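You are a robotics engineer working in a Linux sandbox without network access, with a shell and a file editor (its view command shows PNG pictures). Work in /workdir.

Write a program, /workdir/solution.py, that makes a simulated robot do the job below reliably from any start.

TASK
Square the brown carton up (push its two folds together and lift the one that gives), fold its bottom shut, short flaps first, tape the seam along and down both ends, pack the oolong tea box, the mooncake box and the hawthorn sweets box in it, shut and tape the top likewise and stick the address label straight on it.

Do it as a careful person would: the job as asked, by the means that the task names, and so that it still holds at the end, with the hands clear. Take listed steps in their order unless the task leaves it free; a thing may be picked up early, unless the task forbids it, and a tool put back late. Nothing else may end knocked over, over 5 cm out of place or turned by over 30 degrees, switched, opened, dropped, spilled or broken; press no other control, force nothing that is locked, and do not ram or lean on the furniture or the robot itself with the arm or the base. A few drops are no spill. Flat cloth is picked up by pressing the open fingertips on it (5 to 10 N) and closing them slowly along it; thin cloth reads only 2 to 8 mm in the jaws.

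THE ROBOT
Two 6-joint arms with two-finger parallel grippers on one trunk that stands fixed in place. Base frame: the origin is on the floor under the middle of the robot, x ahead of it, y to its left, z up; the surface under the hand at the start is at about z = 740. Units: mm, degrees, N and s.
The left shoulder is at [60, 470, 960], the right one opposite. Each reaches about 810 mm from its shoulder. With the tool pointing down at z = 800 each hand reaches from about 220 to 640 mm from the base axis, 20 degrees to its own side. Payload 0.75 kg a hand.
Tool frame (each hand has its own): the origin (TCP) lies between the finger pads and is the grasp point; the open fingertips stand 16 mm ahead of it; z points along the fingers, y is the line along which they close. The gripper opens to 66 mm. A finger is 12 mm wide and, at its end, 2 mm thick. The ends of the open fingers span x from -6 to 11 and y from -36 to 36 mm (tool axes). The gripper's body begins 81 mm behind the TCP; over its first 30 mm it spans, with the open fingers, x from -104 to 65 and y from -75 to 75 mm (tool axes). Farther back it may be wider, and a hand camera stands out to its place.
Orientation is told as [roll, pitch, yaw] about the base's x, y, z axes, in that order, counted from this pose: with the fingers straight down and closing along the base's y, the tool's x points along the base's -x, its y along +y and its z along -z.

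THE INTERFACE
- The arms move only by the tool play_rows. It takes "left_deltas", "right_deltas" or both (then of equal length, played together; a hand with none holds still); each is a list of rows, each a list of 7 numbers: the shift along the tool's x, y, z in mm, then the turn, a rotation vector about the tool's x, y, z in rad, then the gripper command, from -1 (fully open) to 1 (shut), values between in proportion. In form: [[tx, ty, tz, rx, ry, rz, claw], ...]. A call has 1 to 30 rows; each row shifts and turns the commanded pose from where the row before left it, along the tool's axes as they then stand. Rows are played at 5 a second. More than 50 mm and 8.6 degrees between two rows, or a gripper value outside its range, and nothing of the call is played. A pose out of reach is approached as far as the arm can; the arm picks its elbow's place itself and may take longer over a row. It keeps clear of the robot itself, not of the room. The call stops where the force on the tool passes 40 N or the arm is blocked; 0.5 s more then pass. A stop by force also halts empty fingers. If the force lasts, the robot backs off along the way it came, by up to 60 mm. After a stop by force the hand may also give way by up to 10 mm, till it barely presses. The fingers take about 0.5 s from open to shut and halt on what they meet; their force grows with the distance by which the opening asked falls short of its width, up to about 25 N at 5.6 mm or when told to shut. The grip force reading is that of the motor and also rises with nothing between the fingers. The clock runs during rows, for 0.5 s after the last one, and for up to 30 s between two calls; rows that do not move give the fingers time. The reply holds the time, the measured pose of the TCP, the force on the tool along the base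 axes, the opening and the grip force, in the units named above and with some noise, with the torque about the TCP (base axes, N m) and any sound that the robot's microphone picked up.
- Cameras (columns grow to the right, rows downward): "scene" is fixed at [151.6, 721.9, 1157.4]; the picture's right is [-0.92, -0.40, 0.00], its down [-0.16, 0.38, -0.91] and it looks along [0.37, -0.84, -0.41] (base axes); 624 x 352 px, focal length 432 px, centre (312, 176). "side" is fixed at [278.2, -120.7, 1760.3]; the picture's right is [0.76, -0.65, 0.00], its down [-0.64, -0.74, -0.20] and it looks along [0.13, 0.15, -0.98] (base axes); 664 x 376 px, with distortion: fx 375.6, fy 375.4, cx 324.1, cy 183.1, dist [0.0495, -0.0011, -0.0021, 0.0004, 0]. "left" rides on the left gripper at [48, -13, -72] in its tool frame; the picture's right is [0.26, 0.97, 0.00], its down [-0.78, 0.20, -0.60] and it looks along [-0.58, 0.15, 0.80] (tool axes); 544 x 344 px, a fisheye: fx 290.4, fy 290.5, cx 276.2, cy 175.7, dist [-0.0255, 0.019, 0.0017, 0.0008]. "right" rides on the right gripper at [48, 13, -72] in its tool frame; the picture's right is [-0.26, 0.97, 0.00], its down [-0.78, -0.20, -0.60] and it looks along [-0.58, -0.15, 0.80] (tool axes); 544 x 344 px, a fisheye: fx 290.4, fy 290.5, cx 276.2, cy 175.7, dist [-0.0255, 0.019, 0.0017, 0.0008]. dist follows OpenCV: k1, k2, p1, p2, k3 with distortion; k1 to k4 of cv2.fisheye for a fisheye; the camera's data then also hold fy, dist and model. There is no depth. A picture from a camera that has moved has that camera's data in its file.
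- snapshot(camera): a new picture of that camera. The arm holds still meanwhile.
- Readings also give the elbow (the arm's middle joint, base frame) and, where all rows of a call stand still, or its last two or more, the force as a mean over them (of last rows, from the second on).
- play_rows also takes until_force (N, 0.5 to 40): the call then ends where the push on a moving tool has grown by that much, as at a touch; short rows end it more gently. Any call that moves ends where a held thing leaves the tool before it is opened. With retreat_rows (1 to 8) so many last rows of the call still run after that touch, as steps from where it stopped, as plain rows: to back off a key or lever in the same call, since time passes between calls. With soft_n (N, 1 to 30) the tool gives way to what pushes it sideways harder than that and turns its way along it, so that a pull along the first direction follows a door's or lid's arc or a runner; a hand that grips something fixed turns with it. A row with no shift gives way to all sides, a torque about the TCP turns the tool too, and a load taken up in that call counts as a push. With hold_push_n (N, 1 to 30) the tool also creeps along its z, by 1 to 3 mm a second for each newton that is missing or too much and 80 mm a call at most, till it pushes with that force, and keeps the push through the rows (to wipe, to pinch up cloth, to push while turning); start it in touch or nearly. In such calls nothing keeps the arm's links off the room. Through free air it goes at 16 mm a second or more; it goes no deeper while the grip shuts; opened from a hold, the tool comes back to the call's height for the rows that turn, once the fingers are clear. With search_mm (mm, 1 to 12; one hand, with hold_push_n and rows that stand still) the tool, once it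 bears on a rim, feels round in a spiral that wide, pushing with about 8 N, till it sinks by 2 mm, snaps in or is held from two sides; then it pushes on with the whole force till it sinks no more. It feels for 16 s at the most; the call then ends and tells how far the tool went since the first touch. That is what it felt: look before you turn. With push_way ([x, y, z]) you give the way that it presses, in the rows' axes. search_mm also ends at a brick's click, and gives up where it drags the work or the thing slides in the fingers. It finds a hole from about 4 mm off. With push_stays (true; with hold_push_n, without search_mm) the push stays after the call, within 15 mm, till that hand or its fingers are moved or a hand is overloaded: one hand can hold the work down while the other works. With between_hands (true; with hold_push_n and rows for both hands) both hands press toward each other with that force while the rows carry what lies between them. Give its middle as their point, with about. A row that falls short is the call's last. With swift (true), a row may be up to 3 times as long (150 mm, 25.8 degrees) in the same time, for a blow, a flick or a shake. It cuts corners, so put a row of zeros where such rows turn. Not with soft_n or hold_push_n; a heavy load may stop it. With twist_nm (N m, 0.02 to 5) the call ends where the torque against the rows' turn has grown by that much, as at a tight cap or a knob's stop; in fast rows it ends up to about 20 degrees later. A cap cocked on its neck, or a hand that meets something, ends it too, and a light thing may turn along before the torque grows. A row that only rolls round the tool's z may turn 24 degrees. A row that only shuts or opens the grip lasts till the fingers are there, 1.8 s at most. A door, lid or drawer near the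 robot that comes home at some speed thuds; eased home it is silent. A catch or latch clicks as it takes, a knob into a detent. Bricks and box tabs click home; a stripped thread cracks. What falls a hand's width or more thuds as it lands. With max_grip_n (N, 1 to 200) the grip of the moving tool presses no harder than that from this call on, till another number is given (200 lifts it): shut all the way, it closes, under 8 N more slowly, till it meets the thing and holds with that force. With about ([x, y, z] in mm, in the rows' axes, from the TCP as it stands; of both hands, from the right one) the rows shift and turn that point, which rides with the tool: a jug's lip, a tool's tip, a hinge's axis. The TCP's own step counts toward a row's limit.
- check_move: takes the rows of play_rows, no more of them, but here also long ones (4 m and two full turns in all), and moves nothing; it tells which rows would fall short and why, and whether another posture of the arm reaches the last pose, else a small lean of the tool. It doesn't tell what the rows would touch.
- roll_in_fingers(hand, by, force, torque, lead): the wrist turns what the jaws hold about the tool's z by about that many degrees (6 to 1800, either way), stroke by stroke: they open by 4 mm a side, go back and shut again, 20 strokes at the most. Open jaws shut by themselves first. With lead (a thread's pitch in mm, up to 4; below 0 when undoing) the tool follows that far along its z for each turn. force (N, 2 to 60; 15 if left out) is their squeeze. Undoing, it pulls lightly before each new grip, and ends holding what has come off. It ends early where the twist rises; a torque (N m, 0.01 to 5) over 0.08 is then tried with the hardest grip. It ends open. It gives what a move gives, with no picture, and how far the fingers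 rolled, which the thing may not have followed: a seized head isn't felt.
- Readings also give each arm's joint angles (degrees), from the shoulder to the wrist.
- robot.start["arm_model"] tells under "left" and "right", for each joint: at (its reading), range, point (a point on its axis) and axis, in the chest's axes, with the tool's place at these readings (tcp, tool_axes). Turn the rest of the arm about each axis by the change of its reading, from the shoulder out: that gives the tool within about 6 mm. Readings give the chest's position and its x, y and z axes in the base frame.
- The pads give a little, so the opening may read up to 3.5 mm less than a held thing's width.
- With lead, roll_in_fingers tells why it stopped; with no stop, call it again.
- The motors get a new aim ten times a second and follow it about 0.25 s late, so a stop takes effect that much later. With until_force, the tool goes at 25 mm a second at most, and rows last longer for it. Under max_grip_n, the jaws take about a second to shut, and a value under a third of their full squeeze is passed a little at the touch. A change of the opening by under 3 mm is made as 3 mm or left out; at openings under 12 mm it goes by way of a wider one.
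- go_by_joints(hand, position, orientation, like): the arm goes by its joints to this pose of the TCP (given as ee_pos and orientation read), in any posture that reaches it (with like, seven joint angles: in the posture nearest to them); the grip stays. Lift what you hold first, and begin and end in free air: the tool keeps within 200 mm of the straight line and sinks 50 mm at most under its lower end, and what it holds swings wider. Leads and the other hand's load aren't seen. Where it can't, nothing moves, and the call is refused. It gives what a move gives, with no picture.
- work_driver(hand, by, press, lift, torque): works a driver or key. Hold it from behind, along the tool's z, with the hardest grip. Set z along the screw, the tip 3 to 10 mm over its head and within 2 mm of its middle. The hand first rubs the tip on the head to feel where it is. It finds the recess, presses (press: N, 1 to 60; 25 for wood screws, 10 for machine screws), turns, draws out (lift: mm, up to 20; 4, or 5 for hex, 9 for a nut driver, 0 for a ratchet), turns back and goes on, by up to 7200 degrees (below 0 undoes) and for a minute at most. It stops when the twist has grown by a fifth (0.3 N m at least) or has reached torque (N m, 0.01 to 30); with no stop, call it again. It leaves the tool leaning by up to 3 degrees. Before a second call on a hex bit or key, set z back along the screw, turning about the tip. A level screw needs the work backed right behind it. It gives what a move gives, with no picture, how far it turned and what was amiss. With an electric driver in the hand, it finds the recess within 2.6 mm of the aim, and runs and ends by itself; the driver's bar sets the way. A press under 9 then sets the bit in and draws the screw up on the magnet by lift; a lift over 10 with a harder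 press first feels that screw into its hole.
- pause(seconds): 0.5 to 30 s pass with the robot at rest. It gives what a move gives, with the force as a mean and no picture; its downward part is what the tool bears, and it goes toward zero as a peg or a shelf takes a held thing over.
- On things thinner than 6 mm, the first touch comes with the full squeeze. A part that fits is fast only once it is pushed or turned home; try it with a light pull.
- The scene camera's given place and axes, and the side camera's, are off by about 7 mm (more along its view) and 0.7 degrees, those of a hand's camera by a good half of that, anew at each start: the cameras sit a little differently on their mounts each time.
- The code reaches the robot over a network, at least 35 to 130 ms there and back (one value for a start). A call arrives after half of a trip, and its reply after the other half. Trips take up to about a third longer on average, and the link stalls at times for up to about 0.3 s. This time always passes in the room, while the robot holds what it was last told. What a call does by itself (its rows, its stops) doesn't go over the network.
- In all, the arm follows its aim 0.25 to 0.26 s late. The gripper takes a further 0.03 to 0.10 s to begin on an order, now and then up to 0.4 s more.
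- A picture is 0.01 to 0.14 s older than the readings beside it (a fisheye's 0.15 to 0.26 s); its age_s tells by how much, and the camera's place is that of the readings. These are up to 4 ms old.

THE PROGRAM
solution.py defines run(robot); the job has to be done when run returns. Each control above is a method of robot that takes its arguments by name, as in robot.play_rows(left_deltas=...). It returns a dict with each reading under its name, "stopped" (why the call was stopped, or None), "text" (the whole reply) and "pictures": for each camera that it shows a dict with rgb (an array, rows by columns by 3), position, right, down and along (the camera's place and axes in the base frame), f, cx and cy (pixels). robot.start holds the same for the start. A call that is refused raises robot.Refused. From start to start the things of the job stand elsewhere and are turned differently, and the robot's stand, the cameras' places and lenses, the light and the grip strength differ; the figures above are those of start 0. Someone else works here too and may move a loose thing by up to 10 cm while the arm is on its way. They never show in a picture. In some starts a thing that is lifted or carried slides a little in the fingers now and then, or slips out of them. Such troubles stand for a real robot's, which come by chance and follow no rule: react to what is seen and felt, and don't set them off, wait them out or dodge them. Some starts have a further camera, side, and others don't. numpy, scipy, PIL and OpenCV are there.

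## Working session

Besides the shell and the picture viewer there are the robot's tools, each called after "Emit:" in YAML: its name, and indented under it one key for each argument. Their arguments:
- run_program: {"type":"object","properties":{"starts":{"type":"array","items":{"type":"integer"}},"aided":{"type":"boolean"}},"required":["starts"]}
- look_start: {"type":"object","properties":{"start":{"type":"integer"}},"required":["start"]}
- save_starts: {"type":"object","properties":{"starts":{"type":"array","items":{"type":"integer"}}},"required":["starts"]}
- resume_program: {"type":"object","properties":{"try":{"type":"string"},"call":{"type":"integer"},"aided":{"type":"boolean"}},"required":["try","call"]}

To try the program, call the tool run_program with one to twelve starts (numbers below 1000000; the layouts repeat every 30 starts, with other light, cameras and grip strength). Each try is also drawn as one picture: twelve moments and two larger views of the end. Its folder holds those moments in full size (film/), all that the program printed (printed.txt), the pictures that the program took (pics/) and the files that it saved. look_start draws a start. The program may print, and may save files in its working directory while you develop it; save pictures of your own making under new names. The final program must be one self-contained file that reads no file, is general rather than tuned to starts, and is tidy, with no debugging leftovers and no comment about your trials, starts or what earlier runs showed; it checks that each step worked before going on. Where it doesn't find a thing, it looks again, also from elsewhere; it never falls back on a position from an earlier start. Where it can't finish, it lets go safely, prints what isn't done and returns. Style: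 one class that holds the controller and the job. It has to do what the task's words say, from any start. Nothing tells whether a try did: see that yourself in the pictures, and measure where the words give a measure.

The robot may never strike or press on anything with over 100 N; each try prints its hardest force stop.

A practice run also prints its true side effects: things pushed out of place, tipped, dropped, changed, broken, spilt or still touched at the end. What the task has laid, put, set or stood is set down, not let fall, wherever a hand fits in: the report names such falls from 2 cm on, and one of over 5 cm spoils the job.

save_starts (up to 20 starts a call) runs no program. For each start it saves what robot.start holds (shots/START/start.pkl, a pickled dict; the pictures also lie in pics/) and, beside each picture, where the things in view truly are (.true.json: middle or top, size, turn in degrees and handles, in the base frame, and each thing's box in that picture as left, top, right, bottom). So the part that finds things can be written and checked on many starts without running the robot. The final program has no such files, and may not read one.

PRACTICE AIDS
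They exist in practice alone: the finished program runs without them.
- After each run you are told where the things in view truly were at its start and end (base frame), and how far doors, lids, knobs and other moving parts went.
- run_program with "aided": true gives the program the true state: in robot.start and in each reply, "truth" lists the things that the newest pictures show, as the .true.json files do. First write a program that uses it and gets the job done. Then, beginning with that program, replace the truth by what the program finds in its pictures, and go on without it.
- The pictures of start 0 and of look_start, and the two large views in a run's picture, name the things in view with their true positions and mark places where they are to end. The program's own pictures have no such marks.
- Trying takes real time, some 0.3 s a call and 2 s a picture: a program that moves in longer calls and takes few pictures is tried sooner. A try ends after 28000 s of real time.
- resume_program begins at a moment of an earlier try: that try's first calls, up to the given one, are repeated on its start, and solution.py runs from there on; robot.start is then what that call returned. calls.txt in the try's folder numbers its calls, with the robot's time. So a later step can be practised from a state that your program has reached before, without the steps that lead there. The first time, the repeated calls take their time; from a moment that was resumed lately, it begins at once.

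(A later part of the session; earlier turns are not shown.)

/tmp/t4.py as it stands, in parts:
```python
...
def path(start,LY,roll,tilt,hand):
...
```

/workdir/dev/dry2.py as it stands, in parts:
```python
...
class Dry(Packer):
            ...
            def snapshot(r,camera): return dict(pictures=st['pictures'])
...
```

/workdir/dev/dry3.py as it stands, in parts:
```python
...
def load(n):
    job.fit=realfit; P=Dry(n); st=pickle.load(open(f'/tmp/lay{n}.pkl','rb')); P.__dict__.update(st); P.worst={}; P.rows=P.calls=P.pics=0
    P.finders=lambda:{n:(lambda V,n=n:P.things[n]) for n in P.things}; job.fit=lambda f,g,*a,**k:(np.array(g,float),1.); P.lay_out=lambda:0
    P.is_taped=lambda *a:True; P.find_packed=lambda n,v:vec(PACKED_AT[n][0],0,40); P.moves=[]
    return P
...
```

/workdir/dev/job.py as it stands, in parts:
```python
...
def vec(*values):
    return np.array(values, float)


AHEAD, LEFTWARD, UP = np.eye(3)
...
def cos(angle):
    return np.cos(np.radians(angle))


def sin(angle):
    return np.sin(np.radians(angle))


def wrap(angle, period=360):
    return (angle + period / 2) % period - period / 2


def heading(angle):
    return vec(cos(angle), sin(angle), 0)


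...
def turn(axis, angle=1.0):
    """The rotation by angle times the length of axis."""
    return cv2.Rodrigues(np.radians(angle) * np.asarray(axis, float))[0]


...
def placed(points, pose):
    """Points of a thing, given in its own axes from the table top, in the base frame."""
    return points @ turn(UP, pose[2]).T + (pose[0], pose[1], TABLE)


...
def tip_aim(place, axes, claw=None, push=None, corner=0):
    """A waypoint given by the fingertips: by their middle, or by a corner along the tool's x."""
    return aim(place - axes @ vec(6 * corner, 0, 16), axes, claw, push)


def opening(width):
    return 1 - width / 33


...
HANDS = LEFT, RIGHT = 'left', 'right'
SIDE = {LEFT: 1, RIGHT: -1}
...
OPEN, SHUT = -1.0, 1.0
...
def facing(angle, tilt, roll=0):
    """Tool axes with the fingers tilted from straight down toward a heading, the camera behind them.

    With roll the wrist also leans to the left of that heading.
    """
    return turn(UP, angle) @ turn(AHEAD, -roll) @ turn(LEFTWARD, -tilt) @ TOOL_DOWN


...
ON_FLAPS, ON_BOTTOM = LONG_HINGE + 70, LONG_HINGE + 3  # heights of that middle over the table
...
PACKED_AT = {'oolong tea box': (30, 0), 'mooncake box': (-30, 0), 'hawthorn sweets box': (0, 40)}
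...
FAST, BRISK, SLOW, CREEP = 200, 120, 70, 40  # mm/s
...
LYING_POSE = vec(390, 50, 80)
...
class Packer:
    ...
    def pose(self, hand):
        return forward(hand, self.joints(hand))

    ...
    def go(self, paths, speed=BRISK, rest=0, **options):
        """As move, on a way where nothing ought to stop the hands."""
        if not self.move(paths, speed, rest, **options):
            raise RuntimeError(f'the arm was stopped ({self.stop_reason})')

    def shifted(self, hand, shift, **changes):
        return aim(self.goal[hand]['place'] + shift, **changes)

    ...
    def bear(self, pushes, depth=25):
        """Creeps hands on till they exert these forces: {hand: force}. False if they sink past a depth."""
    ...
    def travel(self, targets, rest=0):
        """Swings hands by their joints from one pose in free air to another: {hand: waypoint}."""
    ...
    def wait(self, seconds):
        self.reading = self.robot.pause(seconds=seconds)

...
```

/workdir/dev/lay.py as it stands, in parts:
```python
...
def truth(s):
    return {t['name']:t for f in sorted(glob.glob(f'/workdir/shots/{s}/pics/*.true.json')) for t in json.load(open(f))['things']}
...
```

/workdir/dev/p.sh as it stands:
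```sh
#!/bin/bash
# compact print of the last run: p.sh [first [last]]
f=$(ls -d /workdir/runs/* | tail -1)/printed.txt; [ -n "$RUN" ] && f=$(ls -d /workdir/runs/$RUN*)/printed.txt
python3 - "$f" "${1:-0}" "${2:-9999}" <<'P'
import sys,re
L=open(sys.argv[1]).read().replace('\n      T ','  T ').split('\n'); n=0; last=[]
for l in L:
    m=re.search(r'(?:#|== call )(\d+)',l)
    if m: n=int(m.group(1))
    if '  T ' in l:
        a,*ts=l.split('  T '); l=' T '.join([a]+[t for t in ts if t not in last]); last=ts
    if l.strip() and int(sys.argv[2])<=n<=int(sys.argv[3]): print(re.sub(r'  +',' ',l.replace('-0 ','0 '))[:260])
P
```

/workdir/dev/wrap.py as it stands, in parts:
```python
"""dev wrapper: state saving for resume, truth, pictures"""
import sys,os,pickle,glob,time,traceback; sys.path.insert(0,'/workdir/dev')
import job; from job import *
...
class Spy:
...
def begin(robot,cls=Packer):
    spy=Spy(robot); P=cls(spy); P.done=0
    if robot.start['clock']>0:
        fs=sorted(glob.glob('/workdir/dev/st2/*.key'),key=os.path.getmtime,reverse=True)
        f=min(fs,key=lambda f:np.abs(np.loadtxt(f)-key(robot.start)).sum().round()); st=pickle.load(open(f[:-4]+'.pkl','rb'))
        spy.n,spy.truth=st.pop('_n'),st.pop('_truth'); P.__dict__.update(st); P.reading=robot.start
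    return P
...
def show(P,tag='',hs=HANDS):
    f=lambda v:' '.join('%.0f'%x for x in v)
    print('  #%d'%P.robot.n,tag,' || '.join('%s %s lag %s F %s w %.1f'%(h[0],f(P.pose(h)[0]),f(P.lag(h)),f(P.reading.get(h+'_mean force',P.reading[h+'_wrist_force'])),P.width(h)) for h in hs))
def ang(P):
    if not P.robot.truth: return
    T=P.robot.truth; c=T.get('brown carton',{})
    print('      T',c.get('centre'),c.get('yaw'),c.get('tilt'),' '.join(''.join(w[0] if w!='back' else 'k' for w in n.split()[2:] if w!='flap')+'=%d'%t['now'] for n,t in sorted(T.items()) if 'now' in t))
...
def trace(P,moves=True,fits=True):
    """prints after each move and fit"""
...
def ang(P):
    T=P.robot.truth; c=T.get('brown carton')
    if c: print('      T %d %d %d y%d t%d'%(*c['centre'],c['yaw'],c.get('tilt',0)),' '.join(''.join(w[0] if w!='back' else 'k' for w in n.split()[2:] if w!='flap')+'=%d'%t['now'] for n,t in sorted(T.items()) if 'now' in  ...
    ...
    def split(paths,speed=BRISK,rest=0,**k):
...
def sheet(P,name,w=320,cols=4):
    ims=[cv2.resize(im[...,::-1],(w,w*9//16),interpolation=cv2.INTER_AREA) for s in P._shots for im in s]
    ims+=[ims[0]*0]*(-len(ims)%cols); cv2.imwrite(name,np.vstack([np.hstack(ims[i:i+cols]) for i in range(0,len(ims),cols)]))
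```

View /workdir/v/s.png

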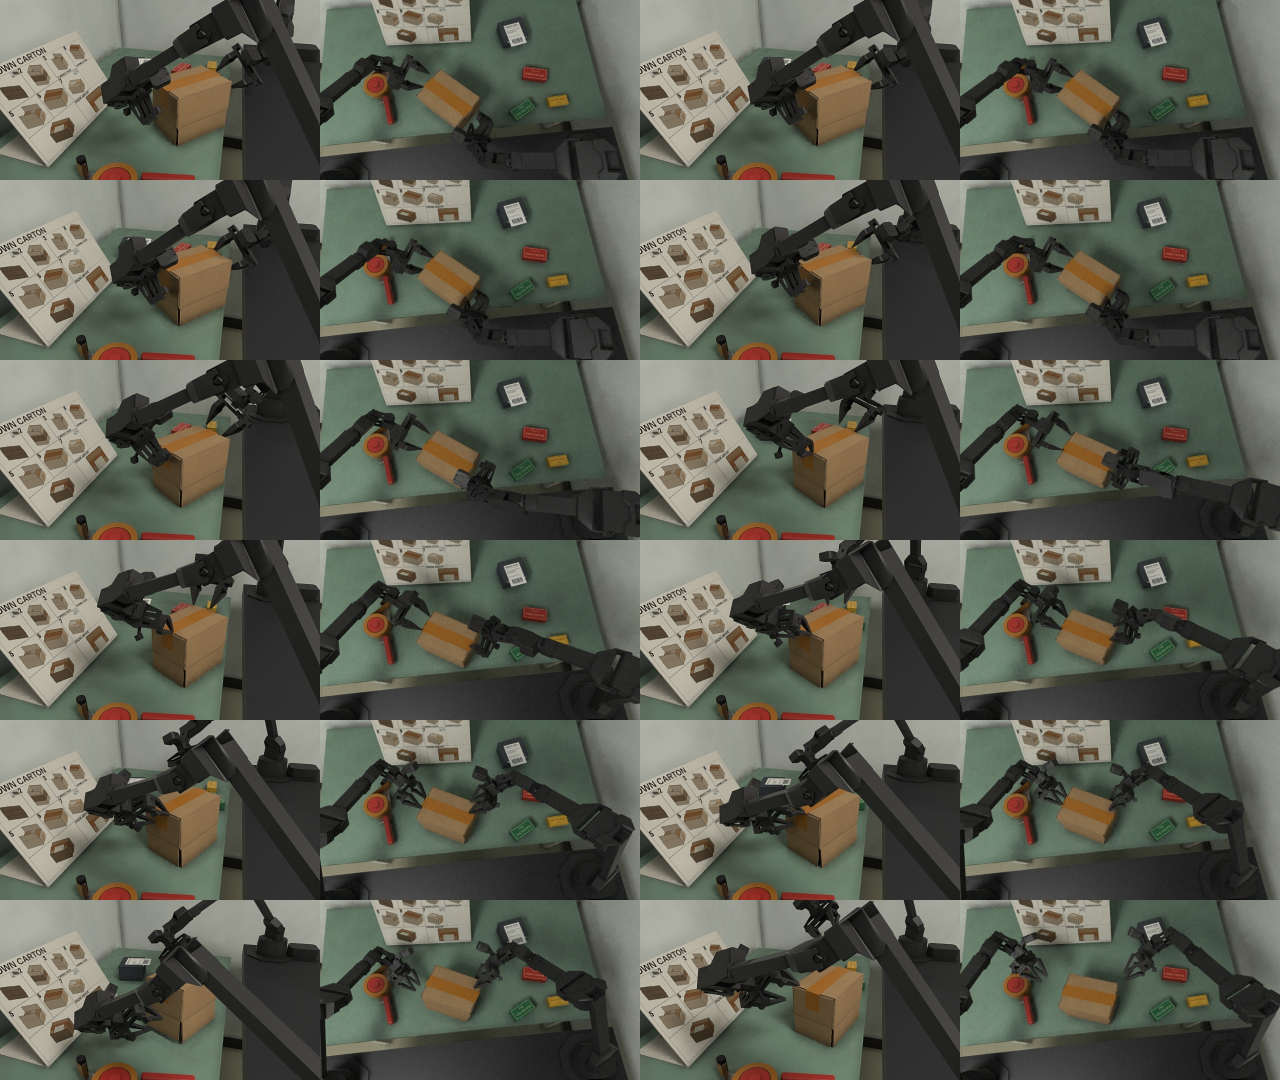

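```bash
cd /workdir; cat > solution.py <<'E'
import sys; sys.path.insert(0,'/workdir/dev')
from wrap import *
def run(robot):
    P=begin(robot); trace(P,False,True); self=P
    start = self.things['carton'][1][:3]
    def palm(hand, tipped, lift=0, gap=0, force=0, rt=None, z=15):
        spot = start + (LYING_POSE - start) * tipped / 90
        middle = placed(UP * (ON_FLAPS * cos(tipped) + 73 * sin(tipped) + lift), spot)
        body = turn(UP, spot[2]) @ turn(AHEAD, tipped)
        roll, tilt = rt or ((35, 50) if hand == LEFT else (40, 37))
        axes = body @ turn(AHEAD, -roll) @ facing(90 + 90 * SIDE[hand], tilt)
        place = middle + body @ vec((103 + gap) * SIDE[hand], 0, z)
        return tip_aim(place, axes, OPEN, -force * SIDE[hand] * body[:, 0], -1)
    try:
      self.travel({hand: palm(hand, 0, 100, 40) for hand in HANDS})
      for z,F in ((-20,10),(-20,16),(-20,22),(15,16),(15,22)):
        print('z',z,'F',F)
        self.go({hand: [palm(hand, 0, 0, 15,z=z)] for hand in HANDS})
        self.go({hand: [palm(hand, 0,z=z), palm(hand, 0, force=F,z=z)] for hand in HANDS}, CREEP, rest=1); show(P); ang(P)
        self.go({hand: [palm(hand, 0, 15, force=F,z=z)] for hand in HANDS}, CREEP, rest=3); show(P); ang(P)
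        self.wait(3); show(P); ang(P)
        self.go({hand: [palm(hand, 0, 0, force=F,z=z)] for hand in HANDS}, CREEP, rest=1)
        self.go({hand: [palm(hand, 0, 0, 15,z=z)] for hand in HANDS},CREEP)
    except Exception as e: print('FAIL',repr(e),traceback.format_exc())
    print('\n'*3000)
E
```

```text
(no output)
```

Emit:
resume_program:
  try: "066_start7"
  call: 232
  aided: true

```text
start 7: the program ran to its end; ended at 433 s after 31 calls; force stops 0; side effects: none; picture: runs/069_start7/film.png
truly, at the start (base frame, mm): brown carton middle [420.0, 109.0, 742.0], turned -88.0 degrees; oolong tea box middle [336.0, -268.0, 760.0], turned 60.0 degrees; brown carton inside top [375.0, 107.0, 813.0], turned -88.0 degrees; mooncake box middle [459.0, -354.0, 758.0], turned 76.0 degrees; hawthorn sweets box middle [320.0, -436.0, 756.0], turned -87.0 degrees; address label middle [651.0, -282.0, 815.0], turned -79.0 degrees; brown carton left bottom flap middle [336.0, 135.0, 748.0], turned to 0.0 degrees (shut 90.0, open 0.0); brown carton front bottom flap middle [334.0, 105.0, 742.0], turned to 0.0 degrees (shut 90.0, open 0.0); brown carton left wall middle [419.0, 139.0, 748.0], turned to 2.0 degrees (shut 90.0, open 0.0); brown carton back bottom flap middle [339.0, -35.0, 751.0], turned to 0.0 degrees (shut 90.0, open 0.0); brown carton back wall middle [426.0, -31.0, 751.0], turned to 178.0 degrees (shut 90.0, open 0.0); brown carton right bottom flap middle [345.0, -65.0, 744.0], turned to -0.0 degrees (shut 90.0, open 0.0); brown carton left top flap middle [501.0, 142.0, 748.0], turned to 0.0 degrees (shut 90.0, open 0.0); brown carton front top flap middle [506.0, 112.0, 742.0], turned to 0.0 degrees (shut 90.0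, open 0.0); brown carton right wall middle [427.0, -62.0, 744.0], turned to 2.0 degrees (shut 90.0, open 0.0); brown carton back top flap middle [512.0, -28.0, 751.0], turned to 0.0 degrees (shut 90.0, open 0.0)
truly, at the end (base frame, mm): brown carton middle [300.0, 80.0, 861.0], turned -133.0 degrees; oolong tea box middle [294.0, -269.0, 760.0], turned 119.0 degrees; brown carton inside top [352.0, 31.0, 906.0], turned -133.0 degrees; mooncake box middle [459.0, -354.0, 758.0], turned 76.0 degrees; hawthorn sweets box middle [320.0, -436.0, 756.0], turned -87.0 degrees; address label middle [651.0, -282.0, 815.0], turned -79.0 degrees; brown carton right wall middle [282.0, -45.0, 861.0], turned to 88.5 degrees (shut 90.0, open 0.0); brown carton left wall middle [421.0, 105.0, 861.0], turned to 88.5 degrees (shut 90.0, open 0.0); brown carton right bottom flap middle [307.0, -19.0, 908.0], turned to 89.9 degrees (shut 90.0, open 0.0); brown carton left bottom flap middle [396.0, 79.0, 908.0], turned to 89.9 degrees (shut 90.0, open 0.0); brown carton left top flap middle [421.0, 105.0, 779.0], turned to -0.0 degrees (shut 90.0, open 0.0); brown carton right top flap middle [282.0, -45.0, 779.0], turned to -0.0 degrees (shut 90.0, open 0.0); brown carton front bottom flap middle [326.0, 56.0, 912.0], turned to 90.3 degrees (shut 90.0, open 0.0); brown carton back bottom flap middle [377.0, 4.0, 912.0], turned to 90.3 degrees (shut 90.0, open 0.0); brown carton back wall middle [403.0, -20.0, 861.0], turned to 91.5 degrees (shut 90.0, open 0.0); brown carton front top flap middle [300.0, 80.0, 775.0], turned to 1.4 degrees (shut 90.0, open 0.0)
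truly, parts that move: brown carton left bottom flap turns from 90 (shut) to 0 (open) degrees: 0 at the start, 0 to 90.8 on the way, 89.9 at the end; brown carton front bottom flap turns from 90 (shut) to 0 (open) degrees: 0 at the start, 0 to 90.4 on the way, 90.3 at the end; brown carton left wall turns from 90 (shut) to 0 (open) degrees: 2 at the start, 2 to 88.6 on the way, 88.5 at the end; brown carton back bottom flap turns from 90 (shut) to 0 (open) degrees: 0 at the start, 0 to 90.4 on the way, 90.3 at the end; brown carton back wall turns from 90 (shut) to 0 (open) degrees: 178 at the start, 91.4 to 178 on the way, 91.5 at the end; brown carton right bottom flap turns from 90 (shut) to 0 (open) degrees: -0 at the start, -0 to 91 on the way, 89.9 at the end; brown carton left top flap turns from 90 (shut) to 0 (open) degrees: 0 at the start, 0 to 0 on the way, -0 at the end; brown carton front top flap turns from 90 (shut) to 0 (open) degrees: 0 at the start, 0 to 1.5 on the way, 1.4 at the end
```

```bash
cd /workdir; dev/p.sh | sed 's/kb=90.*//'
```

```text
z -20 F 10
 !!#234 ["right hand out of reach, approached as far as the arm can: row 6 (row 6: the arm would meet the robot's body; short by 6.0 mm and 0.0 degrees)"]
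 #235 l 421 127 841 lag -5 -4 -5 F 9 6 -2 w 65.9 || r 264 -43 857 lag 1 -2 9 F -9 -11 0 w 65.9 T 292 90 861 y-131 t90 
 #236 l 420 128 854 lag -6 -3 -6 F 8 7 -3 w 65.9 || r 264 -44 866 lag 1 -3 3 F -7 -8 -3 w 65.9 T 291 88 861 y-131 t90 
 #237 l 420 128 855 lag -6 -3 -6 F 9 8 -3 w 65.9 || r 265 -43 867 lag 2 -3 4 F -8 -9 -3 w 65.9 T 292 89 862 y-131 t90 
z -20 F 16
 #241 l 420 129 841 lag -6 -2 -5 F 13 11 -2 w 65.9 || r 264 -41 855 lag 1 -1 7 F -11 -16 1 w 65.9 T 292 89 861 y-131 t90 
 #242 l 418 129 856 lag -7 -2 -5 F 12 12 -3 w 65.9 || r 264 -42 865 lag 1 -2 2 F -11 -12 -3 w 65.9
 #243 l 419 129 857 lag -7 -2 -4 F 12 13 -2 w 65.9 || r 264 -42 867 lag 1 -1 4 F -12 -13 -3 w 65.9 T 293 89 861 y-131 t90 
z -20 F 22
 #247 l 422 127 841 lag -4 -4 -5 F 21 16 -2 w 65.9 || r 263 -40 856 lag 0 0 8 F -16 -18 2 w 65.9 T 294 91 863 y-132 t90 
 #248 l 421 128 855 lag -5 -3 -6 F 19 16 -3 w 65.9 || r 264 -42 866 lag 1 -1 3 F -15 -16 -3 w 65.9 T 293 88 862 y-131 t90 
 #249 l 421 128 855 lag -5 -3 -5 F 19 16 -3 w 65.9 || r 264 -41 867 lag 1 -1 4 F -16 -16 -3 w 65.9 T 294 89 862 y-131 t90 
z 15 F 16
 #253 l 421 128 875 lag -5 -3 -6 F 13 12 -3 w 65.9 || r 263 -41 890 lag 1 -1 7 F -12 -16 1 w 65.9 T 294 88 862 y-131 t90 
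 #254 l 419 127 890 lag -7 -4 -5 F 9 11 -2 w 65.9 || r 264 -43 901 lag 1 -3 2 F -10 -11 -3 w 65.9 T 295 86 862 y-132 t90 
 #255 l 419 127 892 lag -7 -4 -4 F 11 12 -2 w 65.9 || r 264 -42 902 lag 1 -2 4 F -11 -11 -3 w 65.9 T 296 86 862 y-133 t90 
z 15 F 22
 #259 l 421 128 877 lag -5 -3 -4 F 18 14 -2 w 65.9 || r 264 -42 890 lag 1 -1 7 F -15 -20 0 w 65.9 T 298 85 862 y-131 t90 
 #260 l 418 128 890 lag -8 -3 -5 F 13 15 -2 w 65.9 || r 265 -43 900 lag 2 -2 2 F -13 -15 -3 w 65.9 T 300 82 862 y-132 t90 
 #261 l 419 128 892 lag -7 -3 -4 F 15 16 -2 w 65.9 || r 265 -42 902 lag 2 -1 4 F -15 -15 -3 w 65.9 T 301 82 863 y-133 t90 
```

```bash
cd /workdir; cat > solution.py <<'E'
import sys; sys.path.insert(0,'/workdir/dev')
from wrap import *
def run(robot):
    P=begin(robot); trace(P,False,False); self=P
    def C():
        t=P.robot.truth['brown carton']; a=t['yaw']+180; return vec(*(vec(*t['centre'])-71.5*heading(a+90))[:2],a)
    try:
      for tilt,roll,claw,n in ((0,0,SHUT,45),(25,0,SHUT,45),(0,0,opening(30),45),(0,15,SHUT,45),(0,-15,opening(60),20),(0,0,SHUT,0)):
        c=C(); print('tilt',tilt,'roll',roll,'claw',claw,'n',n,c)
        ax=facing(c[2]-90,tilt,roll); low=33*(1-claw)/2*abs(sin(roll))+6*sin(tilt)
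        w=lambda s,z,F=0: tip_aim(placed(vec(s,n,ON_FLAPS+ON_BOTTOM+z+low),c),ax,claw,-F*UP)
        self.travel({LEFT:w(0,60)}); self.go({LEFT:[w(0,10)]}); self.go({LEFT:[w(0,0),w(0,0,6)]},CREEP,rest=1); self.bear({LEFT:-6*UP}); a=C(); p=P.pose(LEFT)[0]
        self.go({LEFT:[self.shifted(LEFT,20*heading(c[2]))]},CREEP,rest=2); show(P,'',[LEFT]); print('   hand %.0f carton %.0f turned %.0f'%((P.pose(LEFT)[0]-p)@heading(c[2]),(C()-a)[:2]@heading(c[2])[:2],C()[2]-a[2]))
        self.go({LEFT:[self.shifted(LEFT,-20*heading(c[2]))]},CREEP,rest=2)
        self.go({LEFT:[w(0,60)]})
    except Exception as e: print('FAIL',repr(e),traceback.format_exc())
    print('\n'*3000)
E
```

```text
(no output)
```

Emit:
resume_program:
  try: "066_start7"
  call: 232
  aided: true

```text
start 7: the program ran to its end; ended at 429 s after 42 calls; force stops 0; side effects: none; picture: runs/070_start7/film.png
truly, at the start (base frame, mm): brown carton middle [420.0, 109.0, 742.0], turned -88.0 degrees; oolong tea box middle [336.0, -268.0, 760.0], turned 60.0 degrees; brown carton inside top [375.0, 107.0, 813.0], turned -88.0 degrees; mooncake box middle [459.0, -354.0, 758.0], turned 76.0 degrees; hawthorn sweets box middle [320.0, -436.0, 756.0], turned -87.0 degrees; address label middle [651.0, -282.0, 815.0], turned -79.0 degrees; brown carton left bottom flap middle [336.0, 135.0, 748.0], turned to 0.0 degrees (shut 90.0, open 0.0); brown carton front bottom flap middle [334.0, 105.0, 742.0], turned to 0.0 degrees (shut 90.0, open 0.0); brown carton left wall middle [419.0, 139.0, 748.0], turned to 2.0 degrees (shut 90.0, open 0.0); brown carton back bottom flap middle [339.0, -35.0, 751.0], turned to 0.0 degrees (shut 90.0, open 0.0); brown carton back wall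 middle [426.0, -31.0, 751.0], turned to 178.0 degrees (shut 90.0, open 0.0); brown carton right bottom flap middle [345.0, -65.0, 744.0], turned to -0.0 degrees (shut 90.0, open 0.0); brown carton left top flap middle [501.0, 142.0, 748.0], turned to 0.0 degrees (shut 90.0, open 0.0); brown carton front top flap middle [506.0, 112.0, 742.0], turned to 0.0 degrees (shut 90.0, open 0.0); brown carton right wall middle [427.0, -62.0, 744.0], turned to 2.0 degrees (shut 90.0, open 0.0); brown carton back top flap middle [512.0, -28.0, 751.0], turned to 0.0 degrees (shut 90.0, open 0.0)
truly, at the end (base frame, mm): brown carton middle [313.0, 106.0, 861.0], turned -132.0 degrees; oolong tea box middle [294.0, -269.0, 760.0], turned 119.0 degrees; brown carton inside top [366.0, 58.0, 906.0], turned -132.0 degrees; mooncake box middle [459.0, -354.0, 758.0], turned 76.0 degrees; hawthorn sweets box middle [320.0, -436.0, 756.0], turned -87.0 degrees; address label middle [651.0, -282.0, 815.0], turned -79.0 degrees; brown carton front bottom flap middle [339.0, 82.0, 912.0], turned to 90.3 degrees (shut 90.0, open 0.0); brown carton back bottom flap middle [391.0, 31.0, 912.0], turned to 90.3 degrees (shut 90.0, open 0.0); brown carton right bottom flap middle [321.0, 7.0, 908.0], turned to 90.0 degrees (shut 90.0, open 0.0); brown carton left bottom flap middle [409.0, 106.0, 908.0], turned to 90.0 degrees (shut 90.0, open 0.0); brown carton back wall middle [417.0, 7.0, 861.0], turned to 91.4 degrees (shut 90.0, open 0.0); brown carton right wall middle [297.0, -19.0, 861.0], turned to 88.6 degrees (shut 90.0, open 0.0); brown carton left wall middle [433.0, 132.0, 861.0], turned to 88.6 degrees (shut 90.0, open 0.0); brown carton front top flap middle [313.0, 106.0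, 775.0], turned to -0.6 degrees (shut 90.0, open 0.0); brown carton back top flap middle [417.0, 8.0, 775.0], turned to 1.1 degrees (shut 90.0, open 0.0); brown carton right top flap middle [297.0, -19.0, 779.0], turned to -0.0 degrees (shut 90.0, open 0.0)
truly, parts that move: brown carton left bottom flap turns from 90 (shut) to 0 (open) degrees: 0 at the start, 0 to 90.8 on the way, 90 at the end; brown carton front bottom flap turns from 90 (shut) to 0 (open) degrees: 0 at the start, 0 to 90.4 on the way, 90.3 at the end; brown carton left wall turns from 90 (shut) to 0 (open) degrees: 2 at the start, 2 to 88.6 on the way, 88.6 at the end; brown carton back bottom flap turns from 90 (shut) to 0 (open) degrees: 0 at the start, 0 to 90.4 on the way, 90.3 at the end; brown carton back wall turns from 90 (shut) to 0 (open) degrees: 178 at the start, 91.4 to 178 on the way, 91.4 at the end; brown carton right bottom flap turns from 90 (shut) to 0 (open) degrees: -0 at the start, -0 to 91 on the way, 90 at the end; brown carton left top flap turns from 90 (shut) to 0 (open) degrees: 0 at the start, 0 to 0 on the way, -0 at the end; brown carton front top flap turns from 90 (shut) to 0 (open) degrees: 0 at the start, -1.7 to 1.5 on the way, -0.6 at the end
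```

```bash
cd /workdir; dev/p.sh | sed 's/kb=90.*//'
```

```text
tilt 0 roll 0 claw 1.0 n 45 [348.3 45.2 47. ]
 #237 l 326 86 927 lag -3 -4 0 F 1 -7 7 w 0.0
 hand 16 carton 16 turned 0
tilt 25 roll 0 claw 1.0 n 45 [352.3 46.2 47. ]
 #244 l 325 95 930 lag -3 -1 0 F 1 -6 7 w 0.0
 hand 17 carton 16 turned 0
tilt 0 roll 0 claw 0.09090909090909094 n 45 [355.1 50.2 48. ]
 #251 l 332 92 927 lag -3 -3 0 F 2 -7 6 w 29.4
 hand 16 carton 16 turned 0
tilt 0 roll 15 claw 1.0 n 45 [357.1 53.2 48. ]
 #258 l 336 95 927 lag -4 -6 0 F 1 -5 9 w 0.0
 hand 12 carton 11 turned 0
tilt 0 roll -15 claw -0.8181818181818181 n 20 [360.1 54.2 48. ]
 #265 l 351 76 934 lag -5 -4 0 F 1 -7 8 w 60.2
 hand 16 carton 16 turned 0
tilt 0 roll 0 claw 1.0 n 0 [363.1 57.2 48. ]
 #272 l 372 68 927 lag -5 -4 0 F 2 -7 7 w 0.0
 hand 14 carton 13 turned 0
```

```bash
cd /workdir; cat > solution.py <<'E'
import sys; sys.path.insert(0,'/workdir/dev')
from wrap import *
def run(robot):
    P=begin(robot); trace(P,False,False); self=P; P._shots=[]
    def C():
        t=P.robot.truth['brown carton']; a=t['yaw']+180; return vec(*(vec(*t['centre'])-71.5*heading(a+90))[:2],a)
    def Z(): return [P.robot.truth[k]['centre'][2] for k in('brown carton','brown carton back wall','brown carton left wall','brown carton right wall')]
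    for wall,tilt,roll,claw,z,n in (('long',45,0,SHUT,10,0),('long',45,0,OPEN,10,0),('short',45,0,SHUT,-15,0),('short',45,0,SHUT,25,0),('short',45,0,OPEN,25,0),('short',45,30,OPEN,15,0)):
      try:
        c=C(); print(wall,'tilt',tilt,'roll',roll,'claw',claw,'z',z,c)
        def w(h,lift=0,gap=0,F=0,side=0):
            out=c[2]+(90 if wall=='long' else 0)+(0 if h==LEFT else 180); half=73 if wall=='long' else 103
            ax=turn(heading(c[2]),-roll)@facing(out+180,tilt)
            return tip_aim(placed(UP*(ON_FLAPS+z+lift),c)+heading(out)*(half+gap)+side*heading(c[2]+(0 if wall=='long' else 90)),ax,claw,-F*heading(out),-1)
        B=lambda *a,**k:{h:[w(h,*a,**k)] for h in HANDS}
        self.travel({h:w(h,110,40) for h in HANDS}); self.go(B(0,15)); self.go(B(),CREEP); self.go(B(F=14),CREEP,rest=1); a=Z()
        self.go(B(15,F=14),CREEP,rest=2); show(P); print('   ',a,Z())
        P._shots.append([P.robot.snapshot(camera=k)['pictures'][k]['rgb'] for k in ('left','right','scene','side')])
        self.go(B(F=14),CREEP,rest=1); a=C(); self.go(B(F=14,side=15),CREEP,rest=1); print('    side',C()-a); self.go(B(F=14),CREEP,rest=1)
        self.go(B(0,15),SLOW); self.go(B(110,40))
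      except Exception as e: print('FAIL',repr(e)); break
    sheet(P,'/workdir/v/s.png',cols=4)
    print('\n'*3000)
E
```

```text
(no output)
```

Emit:
resume_program:
  try: "066_start7"
  call: 232
  aided: true

```text
start 7: the program crashed; ended at 371 s after 0 calls; force stops 0; side effects: none; picture: runs/071_start7/film.png
truly, at the start (base frame, mm): brown carton middle [420.0, 109.0, 742.0], turned -88.0 degrees; oolong tea box middle [336.0, -268.0, 760.0], turned 60.0 degrees; brown carton inside top [375.0, 107.0, 813.0], turned -88.0 degrees; mooncake box middle [459.0, -354.0, 758.0], turned 76.0 degrees; hawthorn sweets box middle [320.0, -436.0, 756.0], turned -87.0 degrees; address label middle [651.0, -282.0, 815.0], turned -79.0 degrees; brown carton left bottom flap middle [336.0, 135.0, 748.0], turned to 0.0 degrees (shut 90.0, open 0.0); brown carton front bottom flap middle [334.0, 105.0, 742.0], turned to 0.0 degrees (shut 90.0, open 0.0); brown carton left wall middle [419.0, 139.0, 748.0], turned to 2.0 degrees (shut 90.0, open 0.0); brown carton back bottom flap middle [339.0, -35.0, 751.0], turned to 0.0 degrees (shut 90.0, open 0.0); brown carton back wall middle [426.0, -31.0, 751.0], turned to 178.0 degrees (shut 90.0, open 0.0); brown carton right bottom flap middle [345.0, -65.0, 744.0], turned to -0.0 degrees (shut 90.0, open 0.0); brown carton left top flap middle [501.0, 142.0, 748.0], turned to 0.0 degrees (shut 90.0, open 0.0); brown carton front top flap middle [506.0, 112.0, 742.0], turned to 0.0 degrees (shut 90.0, open 0.0); brown carton right wall middle [427.0, -62.0, 744.0], turned to 2.0 degrees (shut 90.0, open 0.0); brown carton back top flap middle [512.0, -28.0, 751.0], turned to 0.0 degrees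 (shut 90.0, open 0.0)
truly, at the end (base frame, mm): brown carton middle [296.0, 94.0, 861.0], turned -133.0 degrees; oolong tea box middle [294.0, -269.0, 760.0], turned 119.0 degrees; brown carton inside top [349.0, 45.0, 906.0], turned -133.0 degrees; mooncake box middle [459.0, -354.0, 758.0], turned 76.0 degrees; hawthorn sweets box middle [320.0, -436.0, 756.0], turned -87.0 degrees; address label middle [651.0, -282.0, 815.0], turned -79.0 degrees; brown carton left bottom flap middle [392.0, 93.0, 908.0], turned to 90.8 degrees (shut 90.0, open 0.0); brown carton front bottom flap middle [322.0, 69.0, 912.0], turned to 90.4 degrees (shut 90.0, open 0.0); brown carton left wall middle [417.0, 119.0, 861.0], turned to 88.6 degrees (shut 90.0, open 0.0); brown carton back bottom flap middle [373.0, 18.0, 912.0], turned to 90.4 degrees (shut 90.0, open 0.0); brown carton right bottom flap middle [304.0, -5.0, 908.0], turned to 91.0 degrees (shut 90.0, open 0.0); brown carton right wall middle [279.0, -31.0, 861.0], turned to 88.6 degrees (shut 90.0, open 0.0); brown carton back wall middle [400.0, -6.0, 861.0], turned to 91.4 degrees (shut 90.0, open 0.0); brown carton left top flap middle [417.0, 119.0, 779.0], turned to -0.0 degrees (shut 90.0, open 0.0); brown carton front top flap middle [297.0, 93.0, 775.0], turned to 1.5 degrees (shut 90.0, open 0.0); red tape gun middle [435.0, 357.0, 769.0], turned 11.0 degrees
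truly, parts that move: brown carton left bottom flap turns from 90 (shut) to 0 (open) degrees: 0 at the start, 0 to 90.8 on the way, 90.8 at the end; brown carton front bottom flap turns from 90 (shut) to 0 (open) degrees: 0 at the start, 0 to 90.4 on the way, 90.4 at the end; brown carton left wall turns from 90 (shut) to 0 (open) degrees: 2 at the start, 2 to 88.6 on the way, 88.6 at the end; brown carton back bottom flap turns from 90 (shut) to 0 (open) degrees: 0 at the start, 0 to 90.4 on the way, 90.4 at the end; brown carton back wall turns from 90 (shut) to 0 (open) degrees: 178 at the start, 91.4 to 178 on the way, 91.4 at the end; brown carton right bottom flap turns from 90 (shut) to 0 (open) degrees: -0 at the start, -0 to 91 on the way, 91 at the end; brown carton left top flap turns from 90 (shut) to 0 (open) degrees: 0 at the start, 0 to 0 on the way, -0 at the end; brown carton front top flap turns from 90 (shut) to 0 (open) degrees: 0 at the start, 0 to 1.5 on the way, 1.5 at the end
long tilt 45 roll 0 claw 1.0 z 10 [348.3  45.2  47. ]
FAIL RuntimeError('the right hand does not reach [ 441.  -50. 1006.]')
Traceback (most recent call last):
  File "solution.py", line 22, in run
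    sheet(P,'/workdir/v/s.png',cols=4)
    ~~~~~^^^^^^^^^^^^^^^^^^^^^^^^^^^^^
  File "/workdir/dev/wrap.py", line 144, in sheet
    ims+=[ims[0]*0]*(-len(ims)%cols); cv2.imwrite(name,np.vstack([np.hstack(ims[i:i+cols]) for i in range(0,len(ims),cols)]))
          ~~~^^^
IndexError: list index out of range
```

```bash
cd /workdir; dev/p.sh | sed 's/kb=90.*//'
```

```text
long tilt 45 roll 0 claw 1.0 z 10 [348.3 45.2 47. ]
FAIL RuntimeError('the right hand does not reach [ 441. -50. 1006.]')
Traceback (most recent call last):
 File "solution.py", line 22, in run
 sheet(P,'/workdir/v/s.png',cols=4)
 ~~~~~^^^^^^^^^^^^^^^^^^^^^^^^^^^^^
 File "/workdir/dev/wrap.py", line 144, in sheet
 ims+=[ims[0]*0]*(-len(ims)%cols); cv2.imwrite(name,np.vstack([np.hstack(ims[i:i+cols]) for i in range(0,len(ims),cols)]))
 ~~~^^^
IndexError: list index out of range
```

```bash
cd /workdir; cat > dev/pre.py <<'E'
"""kinematic check of the driver in solution.py from a marked call: pre.py CALL"""
import sys,runpy; sys.path.insert(0,'/workdir/dev')
import wrap; from wrap import *
f=next(f for f in sorted(glob.glob('/workdir/dev/st2/*_%s.pkl'%sys.argv[1]),key=os.path.getmtime,reverse=True)); st=pickle.load(open(f,'rb'))
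pics=pickle.load(open('/workdir/shots/7/start.pkl','rb'))['pictures']; r=dict(st['reading'],pictures=pics,stopped=None,text='')
class R:
    start=r; Refused=KeyError; n=0; truth=st.pop('_truth')
    def __getattr__(s,k): return lambda **kw:r
class D(Packer):
    dry=True; ready=False
    def joints(s,h): return s.goal[h]['q'] if s.ready else super().joints(h)
    def holds(s,*a): return True
def begin(robot):
    P=D(robot); st.pop('_n'); P.__dict__.update(st); P.reading=r; P.ready=True; job.fit=lambda f,g,*a,**k:(np.array(g,float),1.)
    P.finders=lambda:{n:(lambda V,n=n:P.things[n]) for n in P.things}; P.look=lambda *c:[]; P.is_taped=lambda *a:True; P.tape_seen=vec(0); P.find_packed=lambda n,v:vec(PACKED_AT[n][0],0,40); return P
wrap.begin=begin; wrap.show=wrap.ang=wrap.sheet=wrap.trace=lambda *a,**k:None; os.chdir('/tmp')
import io,contextlib; o=io.StringIO()
with contextlib.redirect_stdout(o): runpy.run_path('/workdir/solution.py')['run'](R())
print('\n'.join(l for l in o.getvalue().split('\n') if 'FAIL' in l) or 'dry ok')
E
sed -i "s/(('long',45,0,SHUT,10,0),('long',45,0,OPEN,10,0),/(('long',58,0,SHUT,10,0),/; s/B(110,40)/B(90,30)/; s/w(h,110,40)/w(h,90,30)/" solution.py; python3 dev/pre.py 232
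```

```text
Traceback (most recent call last):
  File "/workdir/dev/pre.py", line 18, in <module>
    with contextlib.redirect_stdout(o): runpy.run_path('/workdir/solution.py')['run'](R())
                                        ~~~~~~~~~~~~~~~~~~~~~~~~~~~~~~~~~~~~~~~~~~~~~^^^^^
  File "/workdir/solution.py", line 22, in run
    sheet(P,'/workdir/v/s.png',cols=4)
    ~~~~~^^^^^^^^^^^^^^^^^^^^^^^^^^^^^
  File "/workdir/dev/wrap.py", line 144, in sheet
    ims+=[ims[0]*0]*(-len(ims)%cols); cv2.imwrite(name,np.vstack([np.hstack(ims[i:i+cols]) for i in range(0,len(ims),cols)]))
          ~~~^^^
IndexError: list index out of range
```

```bash
cd /workdir; sed -i 's/import wrap; from/import wrap as W; from/; s/^wrap.begin=begin; wrap.show=wrap.ang=wrap.sheet=wrap.trace=/W.begin=begin; W.show=W.ang=W.sheet=W.trace=W.fine=/' dev/pre.py; python3 dev/pre.py 232
```

```text
FAIL RuntimeError('the right hand does not reach [436. -36. 964.]')
```

```bash
cd /workdir; sed -i "s/ax=turn(heading(c\[2\]),-roll)@facing(out+180,tilt)/ax=turn(heading(c[2]),-roll)@facing(out+180-45*(wall=='long' and h==RIGHT),tilt)/; s/('long',58/('long',50/" solution.py; python3 dev/pre.py 232
```

```text
dry ok
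```

Emit:
resume_program:
  try: "066_start7"
  call: 232
  aided: true

```text
start 7: the program ran to its end; ended at 450 s after 71 calls; force stops 0; side effects: none; picture: runs/072_start7/film.png
truly, at the start (base frame, mm): brown carton middle [420.0, 109.0, 742.0], turned -88.0 degrees; oolong tea box middle [336.0, -268.0, 760.0], turned 60.0 degrees; brown carton inside top [375.0, 107.0, 813.0], turned -88.0 degrees; mooncake box middle [459.0, -354.0, 758.0], turned 76.0 degrees; hawthorn sweets box middle [320.0, -436.0, 756.0], turned -87.0 degrees; address label middle [651.0, -282.0, 815.0], turned -79.0 degrees; brown carton left bottom flap middle [336.0, 135.0, 748.0], turned to 0.0 degrees (shut 90.0, open 0.0); brown carton front bottom flap middle [334.0, 105.0, 742.0], turned to 0.0 degrees (shut 90.0, open 0.0); brown carton left wall middle [419.0, 139.0, 748.0], turned to 2.0 degrees (shut 90.0, open 0.0); brown carton back bottom flap middle [339.0, -35.0, 751.0], turned to 0.0 degrees (shut 90.0, open 0.0); brown carton back wall middle [426.0, -31.0, 751.0], turned to 178.0 degrees (shut 90.0, open 0.0); brown carton right bottom flap middle [345.0, -65.0, 744.0], turned to -0.0 degrees (shut 90.0, open 0.0); brown carton left top flap middle [501.0, 142.0, 748.0], turned to 0.0 degrees (shut 90.0, open 0.0); brown carton front top flap middle [506.0, 112.0, 742.0], turned to 0.0 degrees (shut 90.0, open 0.0); brown carton right wall middle [427.0, -62.0, 744.0], turned to 2.0 degrees (shut 90.0, open 0.0); brown carton back top flap middle [512.0, -28.0, 751.0], turned to 0.0 degrees (shut 90.0, open 0.0)
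truly, at the end (base frame, mm): brown carton middle [283.0, 101.0, 861.0], turned -129.0 degrees; oolong tea box middle [294.0, -269.0, 760.0], turned 119.0 degrees; brown carton inside top [339.0, 56.0, 906.0], turned -129.0 degrees; mooncake box middle [459.0, -354.0, 758.0], turned 76.0 degrees; hawthorn sweets box middle [320.0, -436.0, 756.0], turned -87.0 degrees; address label middle [651.0, -282.0, 815.0], turned -79.0 degrees; brown carton right bottom flap middle [297.0, 3.0, 908.0], turned to 89.9 degrees (shut 90.0, open 0.0); brown carton left bottom flap middle [379.0, 107.0, 908.0], turned to 89.9 degrees (shut 90.0, open 0.0); brown carton right wall middle [274.0, -25.0, 861.0], turned to 88.5 degrees (shut 90.0, open 0.0); brown carton left wall middle [402.0, 134.0, 861.0], turned to 88.5 degrees (shut 90.0, open 0.0); brown carton front bottom flap middle [311.0, 79.0, 912.0], turned to 90.3 degrees (shut 90.0, open 0.0); brown carton back bottom flap middle [365.0, 31.0, 912.0], turned to 90.3 degrees (shut 90.0, open 0.0); brown carton right top flap middle [274.0, -25.0, 779.0], turned to -0.0 degrees (shut 90.0, open 0.0); brown carton back wall middle [393.0, 8.0, 861.0], turned to 91.5 degrees (shut 90.0, open 0.0); brown carton left top flap middle [402.0, 134.0, 779.0], turned to -0.0 degrees (shut 90.0, open 0.0); brown carton front top flap middle [283.0, 101.0, 775.0], turned to 1.1 degrees (shut 90.0, open 0.0)
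truly, parts that move: brown carton left bottom flap turns from 90 (shut) to 0 (open) degrees: 0 at the start, 0 to 90.8 on the way, 89.9 at the end; brown carton front bottom flap turns from 90 (shut) to 0 (open) degrees: 0 at the start, 0 to 90.4 on the way, 90.3 at the end; brown carton left wall turns from 90 (shut) to 0 (open) degrees: 2 at the start, 2 to 88.6 on the way, 88.5 at the end; brown carton back bottom flap turns from 90 (shut) to 0 (open) degrees: 0 at the start, 0 to 90.4 on the way, 90.3 at the end; brown carton back wall turns from 90 (shut) to 0 (open) degrees: 178 at the start, 91.4 to 178 on the way, 91.5 at the end; brown carton right bottom flap turns from 90 (shut) to 0 (open) degrees: -0 at the start, -0 to 91 on the way, 89.9 at the end; brown carton left top flap turns from 90 (shut) to 0 (open) degrees: 0 at the start, 0 to 0 on the way, -0 at the end; brown carton front top flap turns from 90 (shut) to 0 (open) degrees: 0 at the start, 0 to 1.5 on the way, 1.1 at the end
```

```bash
cd /workdir; dev/p.sh | sed 's/kb=90.*//'
```

```text
long tilt 50 roll 0 claw 1.0 z 10 [348.3 45.2 47. ]
 #237 l 284 106 888 lag 1 0 -3 F -12 11 -3 w 0.0 || r 399 -21 884 lag -3 0 -7 F 11 -11 -4 w 0.0
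 [861.0, 861.0, 861.0, 861.0] [868.0, 866.0, 868.0, 867.0]
 side [6.7 7.8 2. ]
short tilt 45 roll 0 claw 1.0 z -15 [343.6 50.4 45. ]
 #252 l 423 132 862 lag -4 -2 -6 F 9 10 -3 w 0.0 || r 263 -35 865 lag 3 -2 -3 F -10 -10 -2 w 0.0
 [861.0, 861.0, 861.0, 861.0] [861.0, 861.0, 861.0, 861.0]
 side [-2. -1. 0.]
short tilt 45 roll 0 claw 1.0 z 25 [335.3 60.2 47. ]
 #266 l 412 145 902 lag -4 -2 -6 F 9 11 -3 w 0.0 || r 258 -28 907 lag 3 -1 -1 F -9 -11 -3 w 0.0
 [861.0, 861.0, 861.0, 861.0] [861.0, 861.0, 861.0, 861.0]
 side [-0.2 -1. 1. ]
short tilt 45 roll 0 claw -1.0 z 25 [336. 59.1 49. ]
 #280 l 411 145 903 lag -3 -3 -5 F 8 10 -2 w 65.9 || r 261 -32 908 lag 3 -1 0 F -8 -10 -2 w 65.9
 [862.0, 862.0, 861.0, 862.0] [861.0, 861.0, 861.0, 861.0]
 side [-1. -1. 0.]
short tilt 45 roll 30 claw -1.0 z 15 [336.8 58. 50. ]
 #294 l 406 149 892 lag -4 -3 -5 F 8 10 -3 w 65.9 || r 260 -32 896 lag 2 -1 -2 F -8 -10 -3 w 65.9
 [861.0, 861.0, 861.0, 861.0] [861.0, 861.0, 861.0, 861.0]
 side [-0.2 -0. 1. ]
```

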